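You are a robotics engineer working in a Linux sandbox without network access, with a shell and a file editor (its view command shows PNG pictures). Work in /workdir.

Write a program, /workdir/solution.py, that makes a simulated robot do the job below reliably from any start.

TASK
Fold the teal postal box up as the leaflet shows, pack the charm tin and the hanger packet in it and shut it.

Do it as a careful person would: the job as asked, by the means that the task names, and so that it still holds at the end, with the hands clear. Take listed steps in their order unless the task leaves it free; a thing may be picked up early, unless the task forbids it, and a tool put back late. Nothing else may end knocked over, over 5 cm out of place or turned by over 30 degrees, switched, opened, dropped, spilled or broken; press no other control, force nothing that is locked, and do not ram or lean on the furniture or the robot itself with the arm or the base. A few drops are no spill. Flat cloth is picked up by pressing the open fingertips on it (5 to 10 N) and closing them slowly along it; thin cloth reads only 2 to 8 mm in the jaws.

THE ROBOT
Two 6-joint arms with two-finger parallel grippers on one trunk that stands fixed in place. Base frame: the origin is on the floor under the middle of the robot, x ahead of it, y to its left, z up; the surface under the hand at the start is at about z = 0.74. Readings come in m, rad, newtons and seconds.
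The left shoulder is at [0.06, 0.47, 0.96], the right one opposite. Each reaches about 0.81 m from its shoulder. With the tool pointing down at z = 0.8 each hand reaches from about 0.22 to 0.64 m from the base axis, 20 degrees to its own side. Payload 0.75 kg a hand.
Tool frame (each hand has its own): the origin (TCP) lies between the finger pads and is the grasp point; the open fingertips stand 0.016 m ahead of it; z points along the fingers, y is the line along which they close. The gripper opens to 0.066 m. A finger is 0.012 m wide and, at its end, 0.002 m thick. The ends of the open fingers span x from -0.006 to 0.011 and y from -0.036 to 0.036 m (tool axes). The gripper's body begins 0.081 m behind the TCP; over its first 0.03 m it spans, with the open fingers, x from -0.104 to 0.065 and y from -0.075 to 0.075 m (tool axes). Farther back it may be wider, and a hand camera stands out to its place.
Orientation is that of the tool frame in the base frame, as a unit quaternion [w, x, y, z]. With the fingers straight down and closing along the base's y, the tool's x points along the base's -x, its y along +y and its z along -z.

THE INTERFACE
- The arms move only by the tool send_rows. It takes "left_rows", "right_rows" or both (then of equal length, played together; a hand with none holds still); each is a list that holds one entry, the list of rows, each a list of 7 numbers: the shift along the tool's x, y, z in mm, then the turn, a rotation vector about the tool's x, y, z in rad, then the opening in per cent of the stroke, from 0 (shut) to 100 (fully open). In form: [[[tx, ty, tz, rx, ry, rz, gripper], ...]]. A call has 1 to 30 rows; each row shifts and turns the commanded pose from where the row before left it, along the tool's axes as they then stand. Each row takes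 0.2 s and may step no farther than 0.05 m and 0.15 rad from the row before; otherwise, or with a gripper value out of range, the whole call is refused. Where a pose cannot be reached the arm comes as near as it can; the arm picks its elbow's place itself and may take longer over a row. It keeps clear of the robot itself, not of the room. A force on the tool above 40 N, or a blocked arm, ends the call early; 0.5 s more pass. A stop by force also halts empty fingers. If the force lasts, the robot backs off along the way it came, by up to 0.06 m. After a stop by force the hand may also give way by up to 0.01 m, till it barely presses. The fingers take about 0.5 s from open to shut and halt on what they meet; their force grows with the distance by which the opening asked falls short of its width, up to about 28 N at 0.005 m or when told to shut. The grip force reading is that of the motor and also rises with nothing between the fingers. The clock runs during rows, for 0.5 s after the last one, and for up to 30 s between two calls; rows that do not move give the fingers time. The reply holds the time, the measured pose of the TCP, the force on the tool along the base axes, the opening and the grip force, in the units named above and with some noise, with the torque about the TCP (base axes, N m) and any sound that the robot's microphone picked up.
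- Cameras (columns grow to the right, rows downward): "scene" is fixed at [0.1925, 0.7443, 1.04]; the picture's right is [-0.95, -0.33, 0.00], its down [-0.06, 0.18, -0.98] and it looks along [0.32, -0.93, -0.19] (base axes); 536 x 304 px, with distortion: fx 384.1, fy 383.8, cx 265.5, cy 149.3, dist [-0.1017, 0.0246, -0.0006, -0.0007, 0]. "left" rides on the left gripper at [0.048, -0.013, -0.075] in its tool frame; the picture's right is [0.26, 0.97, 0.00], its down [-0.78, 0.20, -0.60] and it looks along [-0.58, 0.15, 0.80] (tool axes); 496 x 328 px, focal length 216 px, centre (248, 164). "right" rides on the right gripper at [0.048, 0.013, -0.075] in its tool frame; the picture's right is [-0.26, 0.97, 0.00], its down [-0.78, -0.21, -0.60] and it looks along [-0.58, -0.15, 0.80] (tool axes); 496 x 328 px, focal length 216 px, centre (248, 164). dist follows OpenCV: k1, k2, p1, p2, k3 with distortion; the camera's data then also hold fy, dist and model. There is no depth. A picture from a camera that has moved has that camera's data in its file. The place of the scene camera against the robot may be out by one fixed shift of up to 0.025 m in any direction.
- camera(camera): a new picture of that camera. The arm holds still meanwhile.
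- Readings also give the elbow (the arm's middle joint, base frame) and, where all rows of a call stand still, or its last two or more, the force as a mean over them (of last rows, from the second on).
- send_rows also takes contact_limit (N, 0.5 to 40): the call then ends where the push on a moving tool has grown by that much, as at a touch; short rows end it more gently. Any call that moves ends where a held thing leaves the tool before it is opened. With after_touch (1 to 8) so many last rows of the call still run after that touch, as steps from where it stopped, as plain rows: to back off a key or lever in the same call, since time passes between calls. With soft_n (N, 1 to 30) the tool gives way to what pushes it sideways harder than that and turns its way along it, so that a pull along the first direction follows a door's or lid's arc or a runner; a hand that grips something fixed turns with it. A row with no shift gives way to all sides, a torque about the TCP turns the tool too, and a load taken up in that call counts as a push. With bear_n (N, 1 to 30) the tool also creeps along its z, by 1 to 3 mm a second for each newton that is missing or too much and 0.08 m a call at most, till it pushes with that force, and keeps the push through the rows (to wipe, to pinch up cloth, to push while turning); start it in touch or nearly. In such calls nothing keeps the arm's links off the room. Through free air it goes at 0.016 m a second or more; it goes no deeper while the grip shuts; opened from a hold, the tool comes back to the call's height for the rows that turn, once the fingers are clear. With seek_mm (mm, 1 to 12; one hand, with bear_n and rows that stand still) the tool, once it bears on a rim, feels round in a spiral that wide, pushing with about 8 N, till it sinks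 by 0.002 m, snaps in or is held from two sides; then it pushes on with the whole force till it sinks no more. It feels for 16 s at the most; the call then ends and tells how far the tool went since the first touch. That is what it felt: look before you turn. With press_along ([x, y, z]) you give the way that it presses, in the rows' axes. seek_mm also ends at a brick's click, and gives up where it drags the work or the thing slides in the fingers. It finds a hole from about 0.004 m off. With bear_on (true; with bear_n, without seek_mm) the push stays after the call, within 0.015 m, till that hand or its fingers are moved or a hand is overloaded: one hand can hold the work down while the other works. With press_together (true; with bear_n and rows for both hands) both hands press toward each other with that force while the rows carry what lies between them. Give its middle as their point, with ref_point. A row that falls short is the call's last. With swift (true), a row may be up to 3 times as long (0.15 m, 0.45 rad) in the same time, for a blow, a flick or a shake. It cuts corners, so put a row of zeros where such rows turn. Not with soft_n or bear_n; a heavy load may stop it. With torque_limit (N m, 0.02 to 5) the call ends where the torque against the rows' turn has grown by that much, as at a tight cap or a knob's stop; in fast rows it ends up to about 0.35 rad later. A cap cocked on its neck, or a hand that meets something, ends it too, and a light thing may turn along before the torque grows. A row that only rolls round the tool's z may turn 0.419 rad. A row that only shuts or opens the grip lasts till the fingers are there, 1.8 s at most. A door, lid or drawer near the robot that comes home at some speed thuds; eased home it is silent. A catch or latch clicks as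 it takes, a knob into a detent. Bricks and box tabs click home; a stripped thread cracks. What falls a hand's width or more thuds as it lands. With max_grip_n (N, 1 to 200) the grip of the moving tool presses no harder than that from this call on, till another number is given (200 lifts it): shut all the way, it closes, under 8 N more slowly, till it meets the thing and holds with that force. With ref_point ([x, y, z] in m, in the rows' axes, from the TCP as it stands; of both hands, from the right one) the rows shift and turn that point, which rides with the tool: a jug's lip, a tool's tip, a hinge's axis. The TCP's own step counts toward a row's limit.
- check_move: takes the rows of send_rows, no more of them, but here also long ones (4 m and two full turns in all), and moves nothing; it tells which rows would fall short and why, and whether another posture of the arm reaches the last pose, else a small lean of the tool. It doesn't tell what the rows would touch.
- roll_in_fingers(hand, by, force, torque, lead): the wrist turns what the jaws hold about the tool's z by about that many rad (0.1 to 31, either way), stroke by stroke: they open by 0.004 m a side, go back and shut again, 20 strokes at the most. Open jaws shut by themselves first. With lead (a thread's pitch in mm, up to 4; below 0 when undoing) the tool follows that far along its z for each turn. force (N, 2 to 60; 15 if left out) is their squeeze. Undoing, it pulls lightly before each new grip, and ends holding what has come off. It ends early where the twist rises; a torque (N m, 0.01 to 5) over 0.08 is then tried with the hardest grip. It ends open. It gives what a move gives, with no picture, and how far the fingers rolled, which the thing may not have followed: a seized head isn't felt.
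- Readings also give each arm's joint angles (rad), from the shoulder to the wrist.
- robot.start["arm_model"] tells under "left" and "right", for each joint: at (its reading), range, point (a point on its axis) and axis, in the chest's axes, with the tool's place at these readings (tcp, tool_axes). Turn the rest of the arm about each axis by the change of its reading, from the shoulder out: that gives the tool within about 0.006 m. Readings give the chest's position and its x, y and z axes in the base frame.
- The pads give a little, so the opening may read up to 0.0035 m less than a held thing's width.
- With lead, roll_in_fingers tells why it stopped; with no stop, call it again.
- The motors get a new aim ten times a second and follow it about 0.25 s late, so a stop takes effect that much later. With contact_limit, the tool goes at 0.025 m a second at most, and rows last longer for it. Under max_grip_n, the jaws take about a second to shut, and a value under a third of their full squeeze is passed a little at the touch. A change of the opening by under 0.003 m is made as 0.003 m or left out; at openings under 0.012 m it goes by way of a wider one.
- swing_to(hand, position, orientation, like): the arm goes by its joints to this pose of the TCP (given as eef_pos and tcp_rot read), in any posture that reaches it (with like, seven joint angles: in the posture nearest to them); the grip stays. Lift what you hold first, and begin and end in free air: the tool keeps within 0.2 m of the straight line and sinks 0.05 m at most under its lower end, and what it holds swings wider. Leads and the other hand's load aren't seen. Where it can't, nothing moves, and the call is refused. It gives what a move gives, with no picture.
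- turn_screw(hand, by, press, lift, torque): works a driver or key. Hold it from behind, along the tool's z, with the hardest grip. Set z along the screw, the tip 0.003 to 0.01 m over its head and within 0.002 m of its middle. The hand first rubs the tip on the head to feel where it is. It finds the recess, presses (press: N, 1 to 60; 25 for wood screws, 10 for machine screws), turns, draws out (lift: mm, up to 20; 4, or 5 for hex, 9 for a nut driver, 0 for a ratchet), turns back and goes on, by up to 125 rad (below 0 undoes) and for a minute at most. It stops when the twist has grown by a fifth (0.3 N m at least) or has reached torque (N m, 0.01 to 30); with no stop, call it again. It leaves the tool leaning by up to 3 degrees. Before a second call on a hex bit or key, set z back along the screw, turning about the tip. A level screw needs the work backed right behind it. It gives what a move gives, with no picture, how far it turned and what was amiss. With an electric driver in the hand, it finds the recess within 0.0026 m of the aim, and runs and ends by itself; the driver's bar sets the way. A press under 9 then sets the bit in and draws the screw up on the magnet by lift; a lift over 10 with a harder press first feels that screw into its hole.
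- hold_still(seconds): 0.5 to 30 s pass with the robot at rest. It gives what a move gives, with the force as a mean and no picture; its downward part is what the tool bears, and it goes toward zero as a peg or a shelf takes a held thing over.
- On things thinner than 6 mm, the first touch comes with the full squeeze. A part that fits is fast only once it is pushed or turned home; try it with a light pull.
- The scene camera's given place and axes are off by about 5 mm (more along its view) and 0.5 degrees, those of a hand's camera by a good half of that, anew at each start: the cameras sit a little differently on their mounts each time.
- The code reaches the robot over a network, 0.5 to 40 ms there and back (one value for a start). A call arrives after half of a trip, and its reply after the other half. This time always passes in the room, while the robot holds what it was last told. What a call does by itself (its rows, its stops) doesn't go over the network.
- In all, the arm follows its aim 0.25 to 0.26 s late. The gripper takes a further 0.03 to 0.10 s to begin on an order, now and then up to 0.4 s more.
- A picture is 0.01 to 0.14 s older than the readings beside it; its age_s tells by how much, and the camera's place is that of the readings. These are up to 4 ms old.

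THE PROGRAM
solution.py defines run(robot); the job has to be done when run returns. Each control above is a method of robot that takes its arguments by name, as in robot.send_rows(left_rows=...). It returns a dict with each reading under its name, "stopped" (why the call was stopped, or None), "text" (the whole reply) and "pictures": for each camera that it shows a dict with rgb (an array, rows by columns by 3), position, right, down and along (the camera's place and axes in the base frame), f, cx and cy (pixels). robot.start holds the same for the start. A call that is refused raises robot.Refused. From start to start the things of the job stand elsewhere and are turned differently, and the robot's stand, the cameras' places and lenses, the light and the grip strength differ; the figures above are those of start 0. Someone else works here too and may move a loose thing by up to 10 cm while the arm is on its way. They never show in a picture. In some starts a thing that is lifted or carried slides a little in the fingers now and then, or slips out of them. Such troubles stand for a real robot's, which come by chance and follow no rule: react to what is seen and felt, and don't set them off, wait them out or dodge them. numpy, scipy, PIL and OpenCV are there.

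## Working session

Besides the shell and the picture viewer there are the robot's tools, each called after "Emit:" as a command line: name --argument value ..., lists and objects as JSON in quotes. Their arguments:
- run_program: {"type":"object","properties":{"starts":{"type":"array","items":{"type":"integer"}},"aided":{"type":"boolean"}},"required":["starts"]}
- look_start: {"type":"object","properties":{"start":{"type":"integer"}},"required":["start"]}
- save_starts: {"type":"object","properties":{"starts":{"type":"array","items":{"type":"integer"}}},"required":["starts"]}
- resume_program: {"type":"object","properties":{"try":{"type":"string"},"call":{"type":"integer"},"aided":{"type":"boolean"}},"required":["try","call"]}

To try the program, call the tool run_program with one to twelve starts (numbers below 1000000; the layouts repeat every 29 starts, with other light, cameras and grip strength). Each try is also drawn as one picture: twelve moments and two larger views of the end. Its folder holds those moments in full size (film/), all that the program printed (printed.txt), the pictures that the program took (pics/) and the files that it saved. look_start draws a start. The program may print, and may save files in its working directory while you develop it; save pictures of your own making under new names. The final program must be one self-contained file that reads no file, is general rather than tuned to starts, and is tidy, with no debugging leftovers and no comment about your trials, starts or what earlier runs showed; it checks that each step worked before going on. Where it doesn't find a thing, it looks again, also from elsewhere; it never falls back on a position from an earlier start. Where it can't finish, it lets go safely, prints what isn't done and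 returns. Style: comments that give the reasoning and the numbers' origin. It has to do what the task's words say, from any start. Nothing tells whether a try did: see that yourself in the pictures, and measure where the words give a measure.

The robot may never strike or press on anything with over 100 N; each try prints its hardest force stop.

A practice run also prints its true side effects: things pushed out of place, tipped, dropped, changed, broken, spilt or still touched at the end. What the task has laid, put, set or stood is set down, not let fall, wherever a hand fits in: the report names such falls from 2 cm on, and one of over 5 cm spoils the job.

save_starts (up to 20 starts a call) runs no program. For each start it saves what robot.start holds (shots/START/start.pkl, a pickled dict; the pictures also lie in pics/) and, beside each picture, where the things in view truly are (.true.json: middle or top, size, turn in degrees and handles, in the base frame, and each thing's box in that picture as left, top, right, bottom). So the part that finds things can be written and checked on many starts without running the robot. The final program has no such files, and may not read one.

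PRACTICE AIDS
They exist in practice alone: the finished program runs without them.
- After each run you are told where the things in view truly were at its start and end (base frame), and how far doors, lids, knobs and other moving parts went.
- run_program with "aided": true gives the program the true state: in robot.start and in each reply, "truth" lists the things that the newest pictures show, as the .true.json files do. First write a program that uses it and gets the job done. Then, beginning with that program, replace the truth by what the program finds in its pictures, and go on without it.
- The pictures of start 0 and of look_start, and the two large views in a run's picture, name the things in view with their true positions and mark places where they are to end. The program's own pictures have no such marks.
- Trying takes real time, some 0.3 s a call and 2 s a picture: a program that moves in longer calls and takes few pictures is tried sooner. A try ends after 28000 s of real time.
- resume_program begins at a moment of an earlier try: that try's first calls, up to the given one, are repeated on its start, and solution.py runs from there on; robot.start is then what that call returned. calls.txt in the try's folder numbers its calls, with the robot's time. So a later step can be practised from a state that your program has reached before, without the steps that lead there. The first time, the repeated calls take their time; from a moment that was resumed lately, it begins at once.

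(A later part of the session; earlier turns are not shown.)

```bash
cd /workdir; cat src/c_see.py; cat src/i_look.py
```

```text
# ---------------------------------------------------------------- pictures
def sample(image, xy):
    return ndimage.map_coordinates(image, [xy[..., 1], xy[..., 0]], order=1, cval=np.nan)


class View:
    """One picture with the readings that belong to it."""

    def __init__(self, camera, picture, reading):
        self.camera = camera
        self.rgb = np.asarray(picture["rgb"])
        self.size = self.rgb.shape[1::-1]
        self.focal = vec(picture["f"], picture.get("fy", picture["f"]))
        self.centre = vec(picture["cx"], picture["cy"])
        self.dist = np.asarray(picture.get("dist", np.zeros(5)), float)
        axes = np.column_stack([picture["right"], picture["down"], picture["along"]])
        self.given = np.array(picture["position"], float), Rotation.from_matrix(axes).as_matrix()
        self.arms = {h: (np.array(reading[h + "_eef_pos"]), from_quat(reading[h + "_tcp_rot"]),
                         np.delete(reading[h + "_joint angles"], 2), reading[h + "_grip_width"]) for h in HANDS}
        self.smooth = smooth = cv2.GaussianBlur(self.rgb.astype(np.float32), (0, 0), 0.6)
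        self.light = smooth.sum(-1)
        self.teal = (smooth[..., 1] + 0.5 * smooth[..., 2] - 1.5 * smooth[..., 0]) / (self.light + 30)
        self.t, self.R = self.given
        self.slip = np.zeros(6)

    def project(self, points, t=None, R=None):
        q = (points - (self.t if t is None else t)) @ (self.R if R is None else R)
        xy = q[..., :2] / np.maximum(q[..., 2:], 1e-3)
        if self.dist.any():
            k1, k2, p1, p2, _ = self.dist
            x, y = xy[..., 0], xy[..., 1]
            r2 = np.minimum(x * x + y * y, 1.5)
            k = 1 + k1 * r2 + k2 * r2 * r2
            xy = np.stack([x * k + 2 * p1 * x * y + p2 * (r2 + 2 * x * x),
                           y * k + p1 * (r2 + 2 * y * y) + 2 * p2 * x * y], -1)
        return xy * self.focal + self.centre

    def rays(self, pixels):
        seen = (np.asarray(pixels, float) - self.centre) / self.focal
        xy = seen
        for _ in range(5 if self.dist.any() else 0):
            r2 = (xy * xy).sum(-1, keepdims=True)
            xy = seen / (1 + self.dist[0] * r2 + self.dist[1] * r2 * r2)
        return np.concatenate([xy, np.ones_like(xy[..., :1])], -1) @ self.R.T

    def on_plane(self, pixels, z):
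        d = self.rays(pixels)
        return self.t + d * ((z - self.t[2]) / np.minimum(d[..., 2:], -1e-6))


def nominal_mount(hand):
    s = -SIGN[hand]
    along = unit(vec(-0.5762, s * 0.153, 0.8028))
    right = vec(s * 0.2563, 0.9666, 0)
    right = unit(right - along * (right @ along))
    return vec(0.048, -s * 0.0125, -0.075), np.column_stack([right, np.cross(along, right), along])


def find_step(image, xy, normal, reach, usable=None, rising=False):
    """Strongest fall of image along each normal within reach px: offset, size, level before and after."""
    ks = np.arange(-reach - 2.0, reach + 2.01, 0.5)
    line = xy[:, None] + normal[:, None] * ks[None, :, None]
    values = sample(image, line) * (-1 if rising else 1)
    if usable is not None:
        values[~(sample(usable, line) > 0.99)] = np.nan
    fall = np.nan_to_num(values[:, :-8] - values[:, 8:])
    j = (fall * (1 - 0.25 * np.abs(ks[4:-4]) / reach)).argmax(1)
    part = np.take_along_axis(values, j[:, None] + np.arange(9), 1)
    size = np.nan_to_num(part[:, 0] - part[:, -1])
    share = np.clip((part - part[:, -1:]) / np.maximum(size, 1e-6)[:, None], 0, 1)
    offset = ks[j] + 0.5 * (share.sum(1) - 0.5)
    size[np.isnan(offset)] = 0
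    return np.nan_to_num(offset), size, np.nan_to_num(part[:, 0]), np.nan_to_num(part[:, -1])


class Eyes:
    """Joint offsets and camera mounts of this start, and the fit of the box model to pictures."""
    ARM = {"left": 0, "right": 12}
    SCENE, COUNT = 24, 30

    def __init__(self):
        self.x, self.mean = np.zeros((2, self.COUNT))
        arm = np.r_[np.radians([2, 1, 1, 5, 2, 3]), [0.003] * 3, [0.004] * 3]
        self.info = np.diag(1 / np.r_[arm, arm, [0.015] * 3, [0.008] * 3] ** 2)

    def offsets(self, hand):
        return self.x[self.ARM[hand]:][:6]

    def mount(self, hand):
        t, R = nominal_mount(hand)
        x = self.x[self.ARM[hand] + 6:][:6]
        return t + x[:3], expm(x[3:]) @ R

    def true_pose(self, hand, p, R, q):
        p0, R0 = fk(hand, q)
        p1, R1 = fk(hand, q + self.offsets(hand))
        turn = R1 @ R0.T
        return p1 + turn @ (p - p0), turn @ R

    def place(self, view):
        """Set the view's camera pose; return how it shifts and turns with each unknown (6 x COUNT)."""
        J = np.zeros((6, self.COUNT))
        if view.camera == "scene":
            x = self.x[self.SCENE:]
            t, R = view.given[0] + x[:3], expm(x[3:]) @ view.given[1]
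            J[:, self.SCENE:] = np.eye(6)
        else:
            h, i = view.camera, self.ARM[view.camera]
            p, Rt = self.true_pose(h, *view.arms[h][:3])
            tm, Rm = self.mount(h)
            t, R = p + Rt @ tm, Rt @ Rm
            _, _, axes, points = fk(h, view.arms[h][2] + self.offsets(h), True)
            J[:3, i:i + 6], J[3:, i:i + 6] = np.cross(axes, t - points).T, axes.T
            J[:3, i + 6:i + 9], J[3:, i + 9:i + 12] = Rt, Rt
        view.t, view.R = t + view.slip[:3], expm(view.slip[3:]) @ R
        return J

    def mask(self, view):
        """1 where the picture isn't covered by the robot's own fingers or hands."""
        self.place(view)
        free = np.ones(view.rgb.shape[:2], np.float32)
        for h in HANDS:
            p, R = self.true_pose(h, *view.arms[h][:3])
            parts = [finger(view.arms[h][3], s, True) for s in (-1, 1)]
            if h != view.camera:
                parts += HAND_BODY
            for part in parts:
                if h == view.camera:
                    tm, Rm = self.mount(h)
                    hulls = [view.project(part[k], tm, Rm) for k in (slice(0, 8), slice(4, 12), slice(8, 16))]
                    grow = 3
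                else:
                    world = p + part @ R.T
                    if ((world - view.t) @ view.R[:, 2]).min() < 0.01:
                        continue
                    hulls, grow = [view.project(world)], 5
                for xy in hulls:
                    hull = cv2.convexHull(np.clip(xy, -5000, 5000).round().astype(np.int32))
                    cv2.fillConvexPoly(free, hull, 0)
                    cv2.polylines(free, [hull], True, 0, grow)
        view.free = free

    def fit_mount(self, hand, views):
        """The fingers' dark outline tells where the camera sits on its hand."""
        i = self.ARM[hand] + 6
        prior = np.diag(self.info)[i:i + 6].copy()
        for reach in (16, 10, 6, 4, 3, 3):
            t, R = self.mount(hand)
            rows, errors = [], []
            for view in views:
                bright = np.log(view.light + 30)
                for side in (-1, 1):
                    corners = finger(view.arms[hand][3], side)
                    xy = view.project(corners, t, R)
                    hull = cv2.convexHull(xy.astype(np.float32), returnPoints=False)[:, 0]
                    for a, b in np.sort(np.column_stack([hull, np.roll(hull, -1)])):
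                        if a > 3 or np.linalg.norm(xy[a] - xy[b]) < 5:
                            continue
                        s = np.linspace(0.25, 0.75, 4) if b < 4 else np.linspace(0.03, 0.85, 10)
                        points = corners[a] + np.outer(s, corners[b] - corners[a])
                        n = unit((xy[b] - xy[a])[::-1] * [1, -1])
                        n = np.tile(n * np.sign(n @ (xy[a] - xy.mean(0))), (len(s), 1))
                        at = view.project(points, t, R)
                        rough, size, _, _ = find_step(bright, at, n, reach, rising=True)
                        fine = find_step(view.light, at + n * rough[:, None], n, 1, rising=True)[0]
                        g = pixel_gradient(view, points, n, t, R)
                        rows.append(-np.hstack([g, np.cross(points - t, g)])[size > 0.6])
                        errors.append((rough + fine)[size > 0.6])
            A, e = np.vstack(rows), np.concatenate(errors)
            step = np.zeros(6)
            for _ in range(6):
                w = 1 / (1 + ((e - A @ step) / max(0.5, reach / 5)) ** 2) / len(views) / 0.3
                H = (A.T * w) @ A
                step = np.linalg.solve(H + np.diag(prior), (A.T * w) @ e - prior * self.x[i:i + 6])
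            self.x[i:i + 6] += step
        self.info[i:i + 6, i:i + 6] += H
        self.mean[i:i + 6] = self.x[i:i + 6]

    def outline(self, view, box, reach):
        """Compare the box's outline with the picture: offsets in px and their derivatives."""
        frames = box.frames()
        Rs = np.array([f[0] for f in frames.values()])[EDGE_PANEL]
        ts = np.array([f[1] for f in frames.values()])[EDGE_PANEL]
        mid = ts + np.einsum("nij,nj->ni", Rs, EDGE_POINT)
        along = np.einsum("nij,nj->ni", Rs, EDGE_ALONG)
        out = np.einsum("nij,nj->ni", Rs, EDGE_OUT)
        across = np.cross(mid - view.t, along)
        across *= np.sign((across * out).sum(1))[:, None]
        across /= np.linalg.norm(across, axis=1)[:, None]
        points = mid + Rs[:, :, 2] * (np.sign((across * Rs[:, :, 2]).sum(1)) * CARD / 2)[:, None]
        depth = (points - view.t) @ view.R[:, 2]
        xy = view.project(points)
        k = np.flatnonzero((depth > 0.02) & (xy > 2).all(1) & (xy < np.array(view.size) - 3).all(1))
        k = k[sample(view.free, xy[k]) > 0.99]
        n = (view.project(points[k] + along[k] * 1e-3) - xy[k])[:, ::-1] * [1, -1]
        n /= np.linalg.norm(n, axis=1)[:, None] + 1e-12
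        n *= np.sign(((view.project(points[k] + across[k] * 1e-3) - xy[k]) * n).sum(1))[:, None]
        clear = np.ones(len(k), bool)
        for gap in (1.0, 3.5):
            clear &= cast(frames, view.t, view.rays(xy[k] + n * gap))[0] < 0
        k, n = k[clear], n[clear]
        offset, size, inside, outside = find_step(view.teal, xy[k], n, reach, view.free)
        good = (size > 0.15) & (inside > 0.1) & (outside < 0.05)
        expected = len(k)
        k, n, offset = k[good], n[good], offset[good]
        g = pixel_gradient(view, points[k], n, view.t, view.R)
        by_camera = -np.hstack([g, np.cross(points[k] - view.t, g)])
        by_box = np.zeros((len(k), len(box.x)))
        by_box[:, :3], by_box[:, 3:6] = g, np.cross(points[k] - box.x[:3], g)
        for j, name in enumerate(HINGES):
            R, t = frames[name]
            lever = points[k] - (t + R @ PANELS[name].hinge)
            by_box[:, 6 + j] = np.cross(lever, g) @ (R @ PANELS[name].axis) * MOVES[EDGE_PANEL[k], j]
        view.edges = xy[k], n, offset, expected
        return offset, by_camera, by_box

    def fit(self, views, box, spread, reaches=(8, 5, 3, 2, 2), slip=(0.0005, 0.0015), learn=False):
        """Fit box (and, with learn, the calibration) to the views; spread: the prior's sigmas for box.x."""
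        start, start_x = box.x.copy(), (self.mean if learn else self.x).copy()
        box = box.copy()
        nb, nc = len(box.x), self.COUNT
        prior = np.zeros((nb + nc + 6 * len(views),) * 2)
        prior[:nb, :nb] = np.diag(1 / np.asarray(spread) ** 2)
        prior[nb:nb + nc, nb:nb + nc] = self.info * (1 if learn else 1e6)
        prior[nb + nc:, nb + nc:] = np.diag(np.tile(np.repeat(1 / np.square(slip), 3), len(views)))
        for view in views:
            self.mask(view)
        for reach in reaches:
            blocks, errors = [], []
            for i, view in enumerate(views):
                J = self.place(view)
                e, by_camera, by_box = self.outline(view, box, reach)
                A = np.zeros((len(e), len(prior)))
                A[:, :nb], A[:, nb:nb + nc] = by_box, by_camera @ J
                A[:, nb + nc + 6 * i:][:, :6] = by_camera
                blocks.append(A)
                errors.append(e)
            A, e = np.vstack(blocks), np.concatenate(errors)
            now = np.concatenate([box.x - start, self.x - start_x] + [view.slip for view in views])
            step = np.zeros(len(prior))
            for scale in np.array([1.5, 1, 0.6, 0.4, 0.3]) * max(reach, 2):
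                w = 1 / (1 + ((e - A @ step) / scale) ** 2) ** 2
                H = (A.T * w) @ A + prior
                step = np.linalg.solve(H, (A.T * w) @ e - prior @ now)
            box.x += step[:nb]
            self.x += step[nb:nb + nc]
            for i, view in enumerate(views):
                view.slip = view.slip + step[nb + nc + 6 * i:][:6]
        cov = np.linalg.inv(H)
        box.sigma = np.sqrt(np.diag(cov)[:nb])
        for view in views:
            self.place(view)
            view.matched = int((np.abs(self.outline(view, box, 2)[0]) < 1.2).sum())
            view.expected = view.edges[3]
        box.match = sum(v.matched for v in views) / max(1, sum(v.expected for v in views))
        return box


def pixel_gradient(view, points, normals, t, R):
    """How many px each point's image moves along its normal for a metre of the point's motion."""
    base = view.project(points, t, R)
    return np.column_stack([((view.project(points + d * 1e-4, t, R) - base) * normals).sum(1) for d in np.eye(3)]) * 1e4


def spread(shift=0.003, yaw=1.0, others=0.01, **creases):
    """Prior sigmas: metres for the place on the table, degrees for yaw and creases."""
    return np.r_[shift, shift, 1e-4, 1e-3, 1e-3, np.radians([yaw] + [creases.get(n, others) for n in HINGES])]


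# ---------------------------------------------------------------- looking
class Looking(Work):
    def views(self, cameras):
        views = [self.rig.look(camera) for camera in cameras]
        for view in views:
            self.rig.eyes.mask(view)
        return views

    def overview(self):
        """Pictures of the whole table from over the leaflet's top."""
        views = []
        for tilt, width in ((-20, STROKE), (-5, 0.03), (10, STROKE), (25, STROKE)):
            self.rig.travel({h: (vec(0.30, -SIGN[h] * 0.17, 1.06), rot(Y, -tilt) @ DOWN) for h in HANDS}, dict.fromkeys(HANDS, width))
            views += self.views(HANDS)
        return views + self.views(["scene"])

    def look_pose(self, hand, target, toward, distance, heading=0.0):
        """The camera this far from target, which it sees 12 degrees off the fingers' line, clear of the fingers."""
        R = frame(-toward, y=rot(Z, heading) @ Y) @ ry(np.radians(12))
        return target + unit(toward) * distance - R @ self.rig.eyes.mount(hand)[0], R

    def close_views(self, hand):
        """Eight pictures of the blank from low down in unlike postures, which tell the joints' offsets apart."""
        rig, random, side, views = self.rig, np.random.default_rng(0), -SIGN[hand], []
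        rig.travel({self.other(hand): (vec(0.28, -side * 0.3, 1.06), DOWN)})
        for _ in range(400):
            target = self.box.at(0, 42, 0) + vec(*random.uniform(-0.06, 0.06, 2), 0)
            toward = vec(random.uniform(-0.7, 0.4), side * random.uniform(-0.1, 0.9), 1)
            pose = self.look_pose(hand, target, toward, random.uniform(0.17, 0.28), -side * random.uniform(-20, 130))
            if len(views) < 8 and joint_margin(hand, pose) > 0.2 and all(
                    self.room(hand, step, STROKE) > 0.012 and step[0][2] > TABLE + 0.075 for step in rig.route(hand, pose)[::-1]):
                rig.travel({hand: pose}, {hand: STROKE})
                views += self.views([hand])
        return views

    def survey(self):
        """Find the blank, the table and the things, and calibrate arms and cameras on the blank's known outline."""
        rig, eyes = self.rig, self.rig.eyes
        views = self.overview()
        for hand in HANDS:
            eyes.fit_mount(hand, [view for view in views if view.camera == hand])
        for _ in range(3):
            for view in views:
                eyes.mask(view)
            self.box = eyes.fit(views, search_blank(views)[1], spread(0.02, 5), (25, 18, 12, 8), (0.004, 0.02), True)
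            self.box = eyes.fit(views, self.box, spread(0.02, 5), learn=True)
            if self.box.match > 0.7:
                self.site = Site(views, self.box)
                close = self.close_views("left") + self.close_views("right")
                self.box = eyes.fit(views + close, self.box, spread(0.02, 5), (18, 12, 8, 5, 3, 2, 2), learn=True)
                self.surveyed(views + close)
                if self.box.match > 0.85:
                    self.site = Site(views, self.box)
                    for thing in self.things:
                        self.search(thing, views[:-1])
                    return
            eyes.x = eyes.mean.copy()
            views = self.overview()
        raise Unfinished("finding the blank")

    def search(self, thing, views, near=None, half=(0.24, 0.5), least=0.6):
        def allowed(points):
            return self.site.inside(points) > -0.01

        floor = TABLE + (CARD if near is not None and self.packed(thing) else 0)
        score, place, turn = search_thing(thing, views, (0.42, 0) if near is None else near, half, allowed, floor)
        if score > least:
            thing.place, thing.turn = place, turn
        self.searched(thing, score, place, turn)
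        return score > least

    def find(self, thing):
        """Make sure that the thing's place is known."""
        if thing.place is None and not self.search(thing, self.overview()[:-1], least=0.5):
            raise Setback("the %s isn't to be seen" % thing.name)
        return thing

    def spot(self, thing, hand):
        """The thing's place as the hand over it sees it."""
        views = self.views([hand])
        if not self.search(thing, views, thing.place, 0.03, 0.5):
            thing.place = None
            raise Setback("the %s isn't where it was" % thing.name)

    def look_round(self):
        views = []
        for ahead, toward in ((0.03, (-0.45, 0.5)), (-0.03, (0.1, 0.45))):
            target = self.box.at(0, 35, 15) + X * ahead
            poses = {}
            for h in HANDS:
                options = [self.look_pose(h, target, vec(toward[0] - back, -SIGN[h] * toward[1], 1), 0.30) for back in np.arange(0, 0.8, 0.1)]
                poses[h] = max(options, key=lambda pose: min(self.room(h, pose, STROKE), 0.015))
            self.rig.travel(poses, dict.fromkeys(HANDS, STROKE))
            views += self.views(HANDS)
        return views + self.views(["scene"])

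    def inspect(self):
        self.look_round()

    def glance(self, hands):
        self.views(hands)
```

```bash
cd /workdir; cat src/z_dev.py src/j_job.py; cat tmp/ld.py tmp/t2.py
```

```text
import pickle, time
CHEAT = True
_print = print
def print(*a):
    _print(*a)
    if 'runs' in os.getcwd(): log('!!', *a)
LOUD = [1]; STEPS = [999]
def draw(view, box, scale=2, name=None, gamma=0.8, crop=None):
    im = cv2.resize((255 * (view.rgb[..., ::-1] / 255.) ** gamma).astype('u1'), None, fx=scale, fy=scale, interpolation=cv2.INTER_CUBIC)
    if box is not None:
        fr = box.frames()
        Rs = np.array([f[0] for f in fr.values()])[EDGE_PANEL]; ts = np.array([f[1] for f in fr.values()])[EDGE_PANEL]
        P = ts + np.einsum("nij,nj->ni", Rs, EDGE_POINT)
        vis = cast(fr, view.t, P - view.t)[1] > 1 - 0.006 / np.linalg.norm(P - view.t, axis=1)
        vis &= (P - view.t) @ view.R[:, 2] > 0.01
        for q in view.project(P[vis]): cv2.circle(im, tuple(np.clip((q + .5) * scale, -1e4, 1e4).astype(int)), 1, (0, 0, 255), -1)
    if name: cv2.imwrite(name, im)
    return im
TRUTH_NAMES = {'right side': 'sideR', 'left side': 'sideL', 'right front ear': 'fearR', 'left front ear': 'fearL', 'right back ear': 'bearR', 'left back ear': 'bearL',
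  'front wall': 'front', 'wall top': 'top', 'inner wall': 'inner', 'back wall': 'back', 'lid': 'lid', 'lid flap': 'flap', 'right lid wing': 'wingR', 'left lid wing': 'wingL'}
def truth_box(truth, old=None):
    T = {t['name']: t for t in truth or []}
    b = T.get('teal postal box')
    box = old.copy() if old is not None else Box(0, 0, 0)
    if b:
        box.x[:2] = b['centre'][:2]; box.x[5] = np.radians(b['yaw']); box.tilt = b.get('tilt'); box.z = b['centre'][2]
    box.seen = []
    for k, n in TRUTH_NAMES.items():
        if 'teal postal box ' + k in T: box[n] = T['teal postal box ' + k]['now']; box.seen.append(n)
    return box
import os, copy
np.set_printoptions(precision=1, suppress=True, linewidth=200)
class DevRig(Rig):
    """counts calls, keeps truth, saves checkpoints for resume_program"""
    def __init__(self, robot):
        self.n = 0; self.truth = robot.start.get('truth'); self.views = []; self.tb = None; self.things = {}
        Rig.__init__(self, robot)
    def call(self, name, **args):
        self.n += 1
        r = getattr(self.robot, name)(**args)
        self.truth = r.get('truth', self.truth)
        if self.truth: self.tb = truth_box(self.truth, self.tb); self.things.update({t['name']: t for t in self.truth if 'box' not in t['name']})
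        if name != 'camera':
            with open('log.pkl', 'ab') as f:
                pickle.dump((self.n, {k: v for k, v in r.items() if k not in ('pictures', 'truth')}, plain(self.arms)), f)
            ex = [l for l in r['text'].split('\n') if not l.startswith(('left_', 'right_', 'chest', 'time_s')) and 'joints allow' not in l and 'stops so far' not in l]
            if ex or r['stopped']: log('  #%d' % self.n, [e[:150] for e in ex])
        return r
    def look(self, camera):
        r = self.call("camera", camera=camera)
        rd = {k: v for k, v in self.reading.items() if k not in ('pictures', 'truth')}
        pickle.dump((camera, r['pictures'][camera], rd, self.eyes.x.copy(), None if self.tb is None else self.tb.x), open('v%04d.pkl' % self.n, 'wb'))
        v = View(camera, r['pictures'][camera], self.reading); v.n = self.n
        return v
    def followed(self, hand, k):
        if k % 3 == 2 and LOUD[0] > 1: self.look(hand); log('     k%d #%d e%s push%s' % (k, self.n, self.error(hand) * 1e3, self.arms[hand].push.round()), delta(self))
    def checkpoint(self, tag, **extra):
        d = {k: v for k, v in self.__dict__.items() if k not in ('robot', 'reading', 'views')}
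        pickle.dump((plain(d), plain(extra)), open('ck_%s.pkl' % tag, 'wb'))
    def restore(self, path):
        d, extra = pickle.load(open('/workdir/runs/' + path, 'rb'))
        self.__dict__.update(unplain(d))
        for a in self.arms.values():
            for k, v in Arm(a.hand).__dict__.items(): a.__dict__.setdefault(k, v)
        return unplain(extra)
def plain(o):
    if isinstance(o, dict): return {k: plain(v) for k, v in o.items()}
    if isinstance(o, (list, tuple)): return type(o)(plain(v) for v in o)
    if type(o).__name__ in globals() and hasattr(o, '__dict__') and not isinstance(o, type): return {'__cls__': type(o).__name__, 'd': plain(o.__dict__)}
    return o
def unplain(o):
    if isinstance(o, dict):
        if '__cls__' in o:
            x = object.__new__(globals()[o['__cls__']]); x.__dict__.update(unplain(o['d'])); return x
        return {k: unplain(v) for k, v in o.items()}
    if isinstance(o, (list, tuple)): return type(o)(unplain(v) for v in o)
    return o
class DevJob(Job):
    def note(self, tag, hands=HANDS):
        if not LOUD[0]: return
        g = self.rig
        if LOUD[0] > 1: g.look(hands[0])
        out = '%-7s#%d' % (tag, g.n)
        for h in hands:
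            A = rz(self.box.x[5]) * [self.flip, 1, 1]
            out += ' %s %s e%s F%s' % ('F' if h == self.front_hand else 'L', self.local(tip_of(g.pose(h))), g.error(h) @ A * 1e3, (g.force(h) @ A).round().astype(int))
        log(out, delta(g) if LOUD[0] > 1 else '')
    def chosen(self, score, option):
        log('  chose', option, '%.3f' % score)
    def surveyed(self, views):
        log('surveyed', self.box, '%.2f' % self.box.match, '| true', self.rig.tb, [v.matched * 10 // max(1, v.expected) for v in views])
        log('  site', [(round(float(a), 2), round(np.degrees(np.arctan2(n[1], n[0]))), round(float(d), 3)) for a, n, d in self.site.edges + [self.site.leaflet]])
    def searched(self, thing, score, place, turn):
        t = self.rig.things.get(thing.name)
        log('  %s #%d %.2f' % (thing.name, self.rig.n, score), place[:2] * 1e3, '%.0f' % np.degrees(turn), '' if t is None else 'err %s %.0f z%.3f' % ((place[:2] - t['centre'][:2]) * 1e3, t['yaw'] % 180, t['centre'][2]))
    def look_round(self):
        vs = Job.look_round(self)
        with open('looks.pkl', 'ab') as f: pickle.dump(([v.n for v in vs], self.box.x.copy(), None if self.rig.tb is None else self.rig.tb.x.copy()), f)
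        return vs
    def glance(self, hands):
        n = self.rig.n + 1; Job.glance(self, hands)
        with open('glances.pkl', 'ab') as f: pickle.dump((list(range(n, self.rig.n + 1)), self.box.x.copy(), None if self.rig.tb is None else self.rig.tb.x.copy()), f)
    def inspect(self):
        if CHEAT:
            vs = self.look_round(); self.box = self.box.copy(); self.box.x[5:] = self.rig.tb.x[5:]; self.box.x[:2] = self.rig.tb.x[:2]
            self.box = self.rig.eyes.fit(vs, self.box, spread(0.004, 1.5)); log('  fit', (self.box.x[:2] - self.rig.tb.x[:2]) * 1e3, '%.1f m%.2f' % (np.degrees(self.box.x[5] - self.rig.tb.x[5]), self.box.match))
        else: Job.inspect(self)
        log('  inspect #%d' % self.rig.n, delta(self.rig) if self.rig.tb is not None else self.box)
        self.save('%d' % self.rig.n)
    def achieve(self, what, done, step, *a, **k):
        def loud():
            log('==', what, '#%d' % self.rig.n); STEPS[0] -= 1
            if STEPS[0] < 0: raise Unfinished('dev limit')
            step()
        Job.achieve(self, what, done, loud, *a, **k)
    def save(self, tag):
        self.rig.checkpoint(tag, **{k: v for k, v in self.__dict__.items() if k != 'rig'})
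def log(*a):
    with open('log.txt', 'a') as f: f.write(' '.join(str(x) for x in a).replace('np.float64', '') + '\n')
def whole(robot, path=None):
    if path: g, j = resume(robot, path)
    else: g = DevRig(robot); j = DevJob(g)
    try:
        if not path: j.survey(); j.settle_on_a_place(); log('middle', j.middle, 'flip', j.flip); j.save('%d' % g.n)
        j.work(); print('DONE')
    except Unfinished as u: print('UNFINISHED', u)
def resume(robot, path):
    g = DevRig(robot); j = DevJob(g); j.__dict__.update(g.restore(path))
    return g, j
def delta(g):
    """what changed in the truth since it was last printed"""
    b = g.tb
    if b is None: return ''
    old = getattr(g, 'said', Box(0, 0, 0)); out = ''
    if np.abs(b.x[:2] - old.x[:2]).max() > 0.0015 or abs(np.sin(b.x[5] - old.x[5])) > 0.02: out = '(%.3f %.3f %.0f) ' % (*b.x[:2], np.degrees(b.x[5])); old.x[:6] = b.x[:6]
    for n in HINGES:
        if abs(b[n] - old[n]) > 1.2: out += '%s=%.0f ' % (n, b[n]); old[n] = b[n]
    g.said = old
    return out + ('tilt%s' % b.tilt if getattr(b, 'tilt', 0) else '')


# ---------------------------------------------------------------- the whole job
class Unfinished(Exception):
    """The job can't be finished."""


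class Job(Looking, Folding, Sliding, Packing):
    def achieve(self, what, done, step, tries=4, enough=None):
        """Repeat step, looking at the box after each go, until done."""
        for _ in range(tries):
            if done():
                return
            try:
                step()
            except Setback as setback:
                print("%s: %s" % (what, setback))
                self.recover()
            self.inspect()
        if not (enough or done)():
            raise Unfinished(what)

    def clear(self, stages):
        for thing in self.things:
            def out_of_the_way():
                return thing.place is not None and (self.packed(thing) and self.rolled()
                                                    or self.in_the_way(thing.outline(thing.place, thing.turn), stages).max() < 0)
            self.achieve("moving the %s aside" % thing.name, out_of_the_way, lambda: self.park(self.find(thing), stages), 6)

    def bring(self, x, lid_y, within=0.01):
        """Slide the box to where the arms reach what the next step needs."""
        def off():
            goal = self.placed(x, lid_y)
            return max(np.linalg.norm((goal.x - self.box.x)[:2] * [1, 0.6]) / within, abs(wrap(goal.x[5] - self.box.x[5])) / 0.07)

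        def step():
            goal = self.placed(x, lid_y)
            self.clear(self.way_to(goal))
            (self.drag if self.handles() else self.slide)(self.placed(x, lid_y))

        self.achieve("sliding the box into reach", lambda: off() < 1, step, 9, lambda: off() < 2.5)
        self.clear([self.box])

    def fold(self, what, done, place, step, **options):
        def placed_step():
            self.bring(*place)
            step()
        self.achieve("folding " + what, done, placed_step, **options)

    def settle_on_a_place(self):
        """Choose which arm takes the lid, and where along y the fingers have table under them all round the box."""
        self.orient(self.box.x[5])

        def margin(middle):
            self.middle = middle
            fingers = [self.placed(x, 0).at(self.flip * a, v, 0) for x, a, v in
                       ((0.345, 125, 0), (0.396, -125, 0), (0.38, 0, -148), (0.396, 60, 235), (0.396, 104, 171))]
            return min(self.site.inside(np.array(fingers)).min(), 0.025) - abs(middle) / 10

        self.middle = max(np.linspace(-0.1, 0.1, 21), key=margin)

    def work(self):
        def side_is_up(tag, least=86):
            return self.box["side" + tag] > least or self.box["fear" + tag] > 45

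        def leaf_is(name, least):
            return lambda: self.box[name] > least or self.box["back"] > 15

        self.fold("the lid", lambda: self.box["lid"] + self.box["back"] > 6.5, (0.345, 0), self.set_lid, tries=6)
        for tag, x in ((self.far, 0.345), (self.near, 0.418)):
            self.fold("a side", lambda: side_is_up(tag), (x, 0), lambda: self.fold_side(tag), enough=lambda: side_is_up(tag, 78))
        for end, tag in product(("fear", "bear"), (self.far, self.near)):
            self.fold("an ear", lambda: 70 < self.box[end + tag] < 112, (0.384, 0, 0.012), lambda: self.fold_ear(end, tag))
        self.fold("the front wall", lambda: self.box["front"] > 40, (0.378, 0, 0.025), self.raise_front)
        self.fold("the inner wall", self.rolled, (0.378, 0, 0.03), self.roll_over)
        for tag, x in ((self.far, 0.362), (self.near, 0.395)):
            self.fold("a wing", leaf_is("wing" + tag, 89), (x, -0.06, 0.012), lambda: self.fold_leaf("wing" + tag),
                      enough=leaf_is("wing" + tag, 85))
        self.fold("the flap", leaf_is("flap", 55), (0.385, -0.06, 0.02), lambda: self.fold_leaf("flap", 120))
        self.fold("the back wall", lambda: self.box["back"] > 15, (0.385, -0.06, 0.02), self.raise_back)
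        for thing in self.things:
            self.achieve("packing the " + thing.name, lambda: self.packed(thing), lambda: self.pack(self.find(thing)), 8)
        self.fold("the lid shut", lambda: self.box["back"] > 78 and self.box["back"] + self.box["lid"] > 172, (0.385, -0.06, 0.025), self.shut)
import sys,pickle,glob;sys.path.insert(0,'/workdir')
from solution import *
def load(run,ns=None,eyes=None):
    d='/workdir/runs/'+run;out=[]
    for f in sorted(glob.glob(d+'/v*.pkl')):
        n=int(f[-8:-4])
        if ns is not None and n not in ns: continue
        cam,pic,rd,ex,tb=pickle.load(open(f,'rb'))[:5]
        v=View(cam,pic,rd);v.n=n;v.ex=ex;v.tb=None
        if tb is not None: v.tb=Box(0,0,0);v.tb.x=tb.copy()
        out.append(v)
    return out
def mont(ims,cols,name='/workdir/tmp/m.png'):
    H=max(i.shape[0] for i in ims);W=max(i.shape[1] for i in ims)
    out=np.zeros((H*((len(ims)+cols-1)//cols),W*min(cols,len(ims)),3),'u1')
    for k,i in enumerate(ims): out[k//cols*H:,k%cols*W:][:i.shape[0],:i.shape[1]]=i
    cv2.imwrite(name,out)
from ld import *
def entries(run,f='looks.pkl'):
    out=[];f=open('/workdir/runs/%s/%s'%(run,f),'rb')
    while 1:
        try: out.append(pickle.load(f))
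        except EOFError: return out
def B(x):
    b=Box(0,0,0);b.x=x.copy();return b
if __name__=='__main__':
    for i,(ns,p,t) in enumerate(entries('074_start16')): print(i,ns[-1],str(B(t))[:130])
```

```bash
cd /workdir; cat src/d_rig.py src/f_work.py
```

```text
# ---------------------------------------------------------------- moving the arms
STROKE = 0.066
STIFFNESS = vec(100, 320, 240, 25, 130, 25)
SAG = np.radians([0, 1.05, 0.8, 4, 3, 0])


class Setback(Exception):
    """A step can't go on as planned; the hands back off and the program looks again."""


class Stopped(Setback):
    """The robot ended a move early."""


def between(a, b, s):
    return a[0] + (b[0] - a[0]) * s, a[1] @ expm(logm(a[1].T @ b[1]) * s)


def weight(hand, q):
    """The moment of the upper arm, the forearm and the hand about each joint, in m times their share of mass."""
    _, R, axes, points = fk(hand, q, True)
    links = (1, 0.5, points[1:3].mean(0)), (2, 1.0, points[2:4].mean(0)), (5, 1.3, points[3] + R[:, 2] * 0.08)
    return sum(mass * (np.cross(Z, middle - points) * axes).sum(1) * (np.arange(6) <= last) for last, mass, middle in links)


class Arm:
    def __init__(self, hand):
        self.hand = hand
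        self.drag = np.zeros(3)
        self.bias = np.zeros(3)
        self.push = np.zeros(3)
        self.pushing = np.zeros(3)
        self.unsure = True

    def trail(self):
        """How far each joint comes to rest from its command."""
        load = weight(self.hand, self.q)
        lag = SAG * load
        lag[:3] += self.bias + self.drag * np.radians([0.12, 0.33 + 0.4 * abs(load[1]), 0.38])
        return lag


class Rig:
    def __init__(self, robot):
        self.robot, self.reading, self.clicks = robot, robot.start, 0
        self.eyes = Eyes()
        self.arms = {h: Arm(h) for h in HANDS}
        for h, arm in self.arms.items():
            arm.width = self.width(h)
            self.resync(h)

    def read(self, hand):
        return np.array(self.reading[hand + "_eef_pos"]), from_quat(self.reading[hand + "_tcp_rot"])

    def joints(self, hand):
        return np.delete(self.reading[hand + "_joint angles"], 2)

    def width(self, hand):
        return self.reading[hand + "_grip_width"]

    def pose(self, hand):
        return self.eyes.true_pose(hand, *self.read(hand), self.joints(hand))

    def resync(self, hand):
        arm = self.arms[hand]
        arm.q, arm.aim, arm.unsure = self.joints(hand), self.pose(hand), True
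        arm.drag, arm.bias, arm.push, arm.pushing = np.zeros((4, 3))
        arm.command = fk(hand, arm.q - arm.trail())

    def restate(self, hand):
        """After a row fell short the robot's commanded pose isn't known; an absolute move makes it known again."""
        p, R = self.arms[hand].command
        try:
            self.reading = self.call("swing_to", hand=hand, position=p.tolist(), orientation=to_quat(R),
                                     like=list(self.reading[hand + "_joint angles"]))
            self.arms[hand].unsure = False
        except self.robot.Refused:
            pass

    def _command(self, hand, pose):
        """The pose to ask for so that the hand truly comes to rest at pose."""
        arm = self.arms[hand]
        q = min((wrap(ik(hand, *pose, flip)[0] - self.eyes.offsets(hand) - arm.q) for flip in (False, True)),
                key=lambda step: np.abs(step).sum()) + arm.q
        q[[3, 5]] = np.clip(q[[3, 5]], -3.03, 3.03)
        dq = q - arm.q
        arm.drag = np.clip(arm.drag - dq[:3] / 0.001, -1, 1)
        arm.bias = arm.bias * np.exp(-np.abs(dq[:5]).max() / 0.3)
        arm.q, arm.aim = q, pose
        q = q - arm.trail()
        change = arm.push - arm.pushing
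        arm.pushing = arm.pushing + change * min(1, 3 / (np.linalg.norm(change) + 1e-9))
        p, R, axes, points = fk(hand, q, True)
        q += np.cross(axes, p + R[:, 2] * 0.016 - points) @ arm.pushing / STIFFNESS
        return fk(hand, q)

    def play(self, paths, widths=None, pushes=None, **options):
        """Run the hands along lists of true poses, one row each."""
        count = len(next(iter(paths.values())))
        widths = {h: np.broadcast_to((widths or {}).get(h, self.arms[h].width), count) for h in paths}
        pushes = {h: np.broadcast_to((pushes or {}).get(h, self.arms[h].push), (count, 3)) for h in paths}
        extra = max(0, max(self.ramp(h) for h in paths) - count)
        pushes = {h: np.pad(f, ((0, extra), (0, 0)), "edge") for h, f in pushes.items()}
        paths = {h: path + path[-1:] * extra for h, path in paths.items()}
        widths = {h: np.pad(w, (0, extra), "edge") for h, w in widths.items()}
        count += extra
        for first in range(0, count, 30):
            rows = {}
            for h, path in paths.items():
                arm, out = self.arms[h], []
                for pose, arm.width, arm.push in list(zip(path, widths[h], pushes[h]))[first:first + 30]:
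                    (p0, R0), (p1, R1) = arm.command, self._command(h, pose)
                    need = max(np.linalg.norm(p1 - p0) / 0.049, np.linalg.norm(logm(R0.T @ R1)) / 0.149)
                    arm.command = p1, R1 = between((p0, R0), (p1, R1), 1 / max(1, need))
                    opening = np.clip(100 * arm.width / STROKE, 0, 100)
                    out.append([float(v) for v in (*(R0.T @ (p1 - p0) * 1000), *logm(R0.T @ R1), opening)])
                rows[h + "_rows"] = [out]
            self.reading = self.call("send_rows", **rows, **options)
            self.clicks += str(self.reading.get("heard")).count("click")
            why = self.reading["stopped"]
            if why or "out of reach" in self.reading["text"]:
                for h in paths:
                    self.resync(h)
                raise Stopped(why or "a pose was out of reach")

    def ramp(self, hand):
        return int(np.ceil(np.linalg.norm(self.arms[hand].push - self.arms[hand].pushing) / 3 - 1e-6))

    def bear(self, pushes):
        """Change the forces that the hands put on what they touch, without moving them."""
        for h, push in pushes.items():
            self.arms[h].push = push
        self.play({h: [self.arms[h].aim] for h in pushes})

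    def call(self, name, **args):
        return getattr(self.robot, name)(**args)

    def move(self, ways, step=0.025, turn=0.11, widths=None, rows=1, **options):
        """Go through each hand's list of poses in straight lines, at most step m and turn rad a row."""
        ways = {h: [self.arms[h].aim] + (w if isinstance(w, list) else [w]) for h, w in ways.items()}
        paths = {h: [] for h in ways}
        for i in range(len(next(iter(ways.values()))) - 1):
            count = max(rows, *(int(np.ceil(max(np.linalg.norm(w[i + 1][0] - w[i][0]) / step,
                                                np.linalg.norm(logm(w[i][1].T @ w[i + 1][1])) / turn)))
                                for w in ways.values()))
            for h, w in ways.items():
                paths[h] += [between(w[i], w[i + 1], (k + 1) / count) for k in range(count)]
        self.play(paths, widths, **options)

    def route(self, hand, pose):
        """Poses along the straight line in joint space, which stays clear of the wrist's singular stretch."""
        start, end = self.arms[hand].q + self.eyes.offsets(hand), ik(hand, *pose)[0]
        count = int(np.abs(end - start).max() / 0.25) + 2
        return [fk(hand, start + (end - start) * (k + 1) / count) for k in range(count)]

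    def travel(self, poses, widths=None, **options):
        for h in poses:
            if self.arms[h].unsure:
                self.restate(h)
        routes = {h: self.route(h, pose) for h, pose in poses.items()}
        count = max(len(r) for r in routes.values())
        self.move({h: r + r[-1:] * (count - len(r)) for h, r in routes.items()}, 0.035, 0.12, widths, **options)

    def error(self, hand):
        return tip_of(self.pose(hand)) - tip_of(self.arms[hand].aim)

    def force(self, hand):
        """The force that the fingertips put on what they touch, from how far the joints' springs are drawn."""
        p, R, axes, points = fk(hand, self.joints(hand), True)
        J = np.cross(axes, p + R[:, 2] * 0.016 - points)
        return self.arms[hand].pushing - np.linalg.solve((J.T / STIFFNESS) @ J, self.error(hand))

    def follow(self, hand, poses, widths, normals, force, most=18.0):
        """Push a panel round its crease. The crease's force is only roughly known and the arm is soft, so after
        each pose the push along the panel's normal is set to what the arm was found to bear."""
        arm = self.arms[hand]
        for k, (pose, width, normal) in enumerate(zip(poses, widths, normals)):
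            for _ in range(3):
                arm.push = normal * force
                self.move({hand: pose}, 0.006, widths={hand: width})
                force = np.clip(force + 0.7 * (self.force(hand) @ normal - force), 0, most)
                if self.error(hand) @ normal > -0.003:
                    break
            self.followed(hand, k)
            if self.error(hand) @ normal < -0.012 or np.linalg.norm(self.error(hand)) > 0.02:
                raise Setback("a panel doesn't give way")

    def followed(self, hand, k):
        pass

    def trim(self, hand):
        """In free air, what is left of the fingertips' error is made up by waist, shoulder and elbow."""
        arm = self.arms[hand]
        p, R, axes, points = fk(hand, self.joints(hand), True)
        off = np.linalg.solve(np.cross(axes[:3], tip_of((p, R)) - points[:3]).T, self.error(hand))
        arm.bias = np.clip(arm.bias + 0.7 * off, -0.012, 0.012)
        arm.drag = np.where(np.abs(off) > 0.001, np.sign(off), arm.drag)

    def settle(self, *hands, within=0.0013, tries=4):
        for _ in range(tries):
            off = [h for h in hands if np.linalg.norm(self.error(h)) > within]
            if not off:
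                return True
            for h in off:
                self.trim(h)
            self.play({h: [self.arms[h].aim] for h in off})
        return all(np.linalg.norm(self.error(h)) < 2 * within for h in hands)

    def grip(self, hand, width, **options):
        self.play({hand: [self.arms[hand].aim] * 2}, {hand: width}, **options)

    def squeeze(self, hand, pose, width, **options):
        """A slow move with card between the jaws. As the card gives way, the robot may take it for lost and stop."""
        push = self.arms[hand].push
        try:
            self.move({hand: pose}, 0.004, widths={hand: width}, rows=3, **options)
        except Stopped as stop:
            if "left the tool" not in str(stop):
                raise
            self.arms[hand].push = push
            self.move({hand: pose}, 0.004, widths={hand: width}, rows=3, **options)

    def look(self, camera):
        return View(camera, self.call("camera", camera=camera)["pictures"][camera], self.reading)


def tip_pose(point, R, width=0.0, side=0):
    """The tool pose that puts a fingertip's inner edge (side -1 or 1; 0: the shut pair's end) at point."""
    return point - R @ vec(0.0034, side * width / 2, 0.0161), R


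def tip_of(pose, width=0.0, side=0):
    return pose[0] + pose[1] @ vec(0.0034, side * width / 2, 0.0161)


def lowest(R, width):
    """How far the fingers' lowest corner lies under the tool's origin."""
    return -min((finger(width, s, True) @ R[2]).min() for s in (-1, 1))


def lowest_of_tip(R):
    return -(R @ vec(0.0034, 0, 0.0161))[2]


# ---------------------------------------------------------------- what all steps share
class Work:
    def __init__(self, rig):
        self.rig, self.things = rig, things_to_pack()
        self.box = self.site = self.carried = None
        self.middle = 0.0

    def orient(self, yaw):
        """Fix which arm works at the lid and which at the front; everything after this is mirror-symmetric."""
        self.flip = 1 if np.cos(yaw) > 0 else -1
        self.lid_hand, self.front_hand = HANDS[::self.flip]
        self.far, self.near = "RL"[::self.flip]

    def at(self, a, v, w):
        return self.box.at(self.flip * a, v, w)

    def dir(self, a, v, w=0):
        return self.box.dir(self.flip * a, v, w)

    def local(self, p):
        return self.box.local(p) * [self.flip, 1, 1]

    def stance(self, lean_a, lean_v, camera):
        """Fingers down, the wrist leaning by these degrees along a and v, the camera facing this way (a, v)."""
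        return frame(-self.dir(np.tan(np.radians(lean_a)), np.tan(np.radians(lean_v)), 1), x=self.dir(*camera))

    def other(self, hand):
        return HANDS[hand == "left"]

    def own(self, hand):
        return self.dir(0, 1 if hand == self.lid_hand else -1)

    def lower_finger(self, R):
        return (int(np.sign(R[:, 1] @ self.dir(0, 1))),)

    def flat_panels(self):
        frames = self.box.frames()
        return [n for n, (R, t) in frames.items() if (t + PANELS[n].corners @ R.T)[:, 2].max() < TABLE + 0.008]

    def rolled(self):
        return self.box["front"] > 80 and self.box["top"] + self.box["inner"] > 160

    def placed(self, x, lid_y):
        """The box as it is, lying along y with its floor's middle at x and lid_y toward the lid's hand."""
        box = self.box.copy()
        box.x[[0, 1, 5]] = x, self.middle + self.flip * lid_y, np.pi * (self.flip < 0)
        return box

    def room(self, hand, pose, width=0.0):
        """How much room the arm has in this pose, in m; a joint's margin of 0.1 rad counts as 0.01 m."""
        asked = fk(hand, ik(hand, *pose)[0] - self.rig.eyes.offsets(hand))
        points = hand_points(pose, width)
        low = points[points[:, 2] < TABLE + 0.04]
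        return min(joint_margin(hand, asked) / 10, gap_to_stand(hand_points(asked, width)) - 0.017, gap_to_stand(points),
                   self.site.gap_to_leaflet(points),
                   *(t.gap(low) for t in self.things if len(low) and t.place is not None and t is not self.carried))

    def clearance(self, hand, stages, touches=(), others=None):
        """The least room over the stages (pose, box, opening): to joint ends, stand, table, box and the other hand's points."""
        least = np.inf
        for (a, _, _), (b, _, _) in zip(stages, stages[1:]):
            poses = [between(a, b, s) for s in np.linspace(0, 1, 6)]
            jump = np.abs(np.diff([ik(hand, *pose)[0] for pose in poses], axis=0)).max()
            least = min(least, (1 - jump) / 10, *(joint_margin(hand, pose) / 10 for pose in poses))
        for pose, box, width in stages:
            if least < -0.01:
                break
            body, fingers = (pose[0] + part @ pose[1].T for part in (BODY_SKIN, finger_skin(width)))
            least = min(least, self.room(hand, pose, width), body[:, 2].min() - TABLE - 0.005)
            if least > -0.01:
                least = min(least, gap_to_box(body, box) - 0.005, gap_to_box(fingers, box, touches) + 0.002)
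            if least > -0.01 and others is not None:
                least = min(least, others.query(np.vstack([body, fingers]))[0].min() - 0.015)
        return least

    def choose(self, options, judge, enough=0.01):
        """The first option that leaves enough room, else the one that leaves most."""
        best = -np.inf, None
        for option in options:
            score = judge(option)
            if score > best[0]:
                best = score, option
            if score >= enough:
                break
        self.chosen(*best)
        if best[0] < -0.006:
            raise Setback("no room for the hand")
        return best[1]

    def chosen(self, score, option):
        pass

    def note(self, tag, hands=HANDS):
        pass

    def aside(self, hand, pose):
        """A waiting place on the arm's own side, clear of the box and the leaflet."""
        p, R = pose
        side = -SIGN[hand]
        p = vec(np.clip(p[0], 0.33, 0.42), self.middle + side * max(0.16, side * (p[1] - self.middle)), max(p[2], TABLE + 0.12))
        while gap_to_box(hand_points((p, R), STROKE), self.box) < 0.02:
            p = p + Z * 0.01
        return p - self.site.leaflet[1] * max(0, 0.03 - self.site.gap_to_leaflet(hand_points((p, R), STROKE))), R

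    def withdraw(self, *hands):
        """Straight up out of the box, then toward the arm's own side."""
        rig, ways = self.rig, {}
        for h in hands:
            rig.arms[h].push = np.zeros(3)
            p, R = rig.arms[h].aim
            up = p + Z * max(0, TABLE + 0.08 - p[2])
            waiting = self.aside(h, (up, R))
            ways[h] = [(p + (up - p) * 0.1, R), (up, R), waiting if joint_margin(h, waiting) > 0.05 else (up + Z * 0.04, R)]
        rig.move(ways)

    def approach(self, poses, widths):
        """From the arm's own side to just over these poses; the other hand gets out of the way."""
        rig = self.rig
        waiting = {h: self.aside(h, poses.get(h, rig.arms[h].aim)) for h in HANDS}
        rig.travel(waiting, widths, max_grip_n=200)
        rig.move({h: (vec(p[0], p[1], max(p[2] + 0.02, TABLE + 0.08)), R) for h, (p, R) in poses.items()})
        self.glance(poses)

    def recover(self):
        """Let go of whatever is held or pressed and get the hands clear."""
        rig = self.rig
        for _ in range(3):
            try:
                for h in HANDS:
                    rig.arms[h].aim, rig.arms[h].push = (rig.pose(h)[0], rig.arms[h].aim[1]), np.zeros(3)
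                    if rig.width(h) > rig.arms[h].width + 0.0015:
                        rig.grip(h, min(rig.width(h) + 0.025, STROKE))
                rig.move({h: (arm.aim[0] - arm.aim[1][:, 2] * 0.02, arm.aim[1]) for h, arm in rig.arms.items()}, 0.005)
                self.withdraw(*HANDS)
                break
            except Stopped:
                continue
        self.carried = None

    def press(self, hand, point, R, width, force):
        """Come down on point, feel its true height and bear on it."""
        rig, arm = self.rig, self.rig.arms[hand]
        drop = lowest(R, width) - lowest_of_tip(R)
        rig.move({hand: tip_pose(point + Z * (drop + 0.005), R)}, 0.012, widths={hand: width})
        rig.settle(hand, tries=1)
        rig.move({hand: tip_pose(point + Z * (drop - 0.003), R)}, 0.003)
        rig.bear({hand: -Z * min(force, 9)})
        arm.push = -Z * force
        rig.move({hand: (arm.aim[0] + Z * min(rig.error(hand)[2], 0.004), R)}, rows=2)

    def release(self, hand, rise=0.03):
        arm = self.rig.arms[hand]
        arm.push = np.zeros(3)
        self.rig.move({hand: (arm.aim[0] + Z * 0.004, arm.aim[1])}, rows=2)
        self.rig.move({hand: (arm.aim[0] + Z * rise, arm.aim[1])})

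    def hold(self, hand, pose, force):
        self.press(hand, tip_of(pose), pose[1], 0.0, force)

    def plan_hold(self, hand, places, stages, touches=None):
        """Where and how this hand bears on a flat panel, clear of the box in all its states and of the other hand."""
        own = 1 if hand == self.lid_hand else -1
        boxes = [box for _, box, _ in stages]
        others = cKDTree(np.vstack([hand_points(pose, width) for pose, _, width in stages]))

        def pose_of(option):
            place, lean_v, lean_a, camera = option
            R = self.stance(lean_a, own * lean_v, (np.sin(np.radians(camera)), own * np.cos(np.radians(camera))))
            return tip_pose(self.at(*place, 2.8), R)

        def judge(option):
            return self.clearance(hand, [(pose_of(option), box, 0.0) for box in boxes], touches or self.flat_panels(), others)

        return pose_of(self.choose(product(places, (35, 25, 45, 15), (0, 15, -15), (-90, 90, 0, -45, 45, 180)), judge, 0.004))
```

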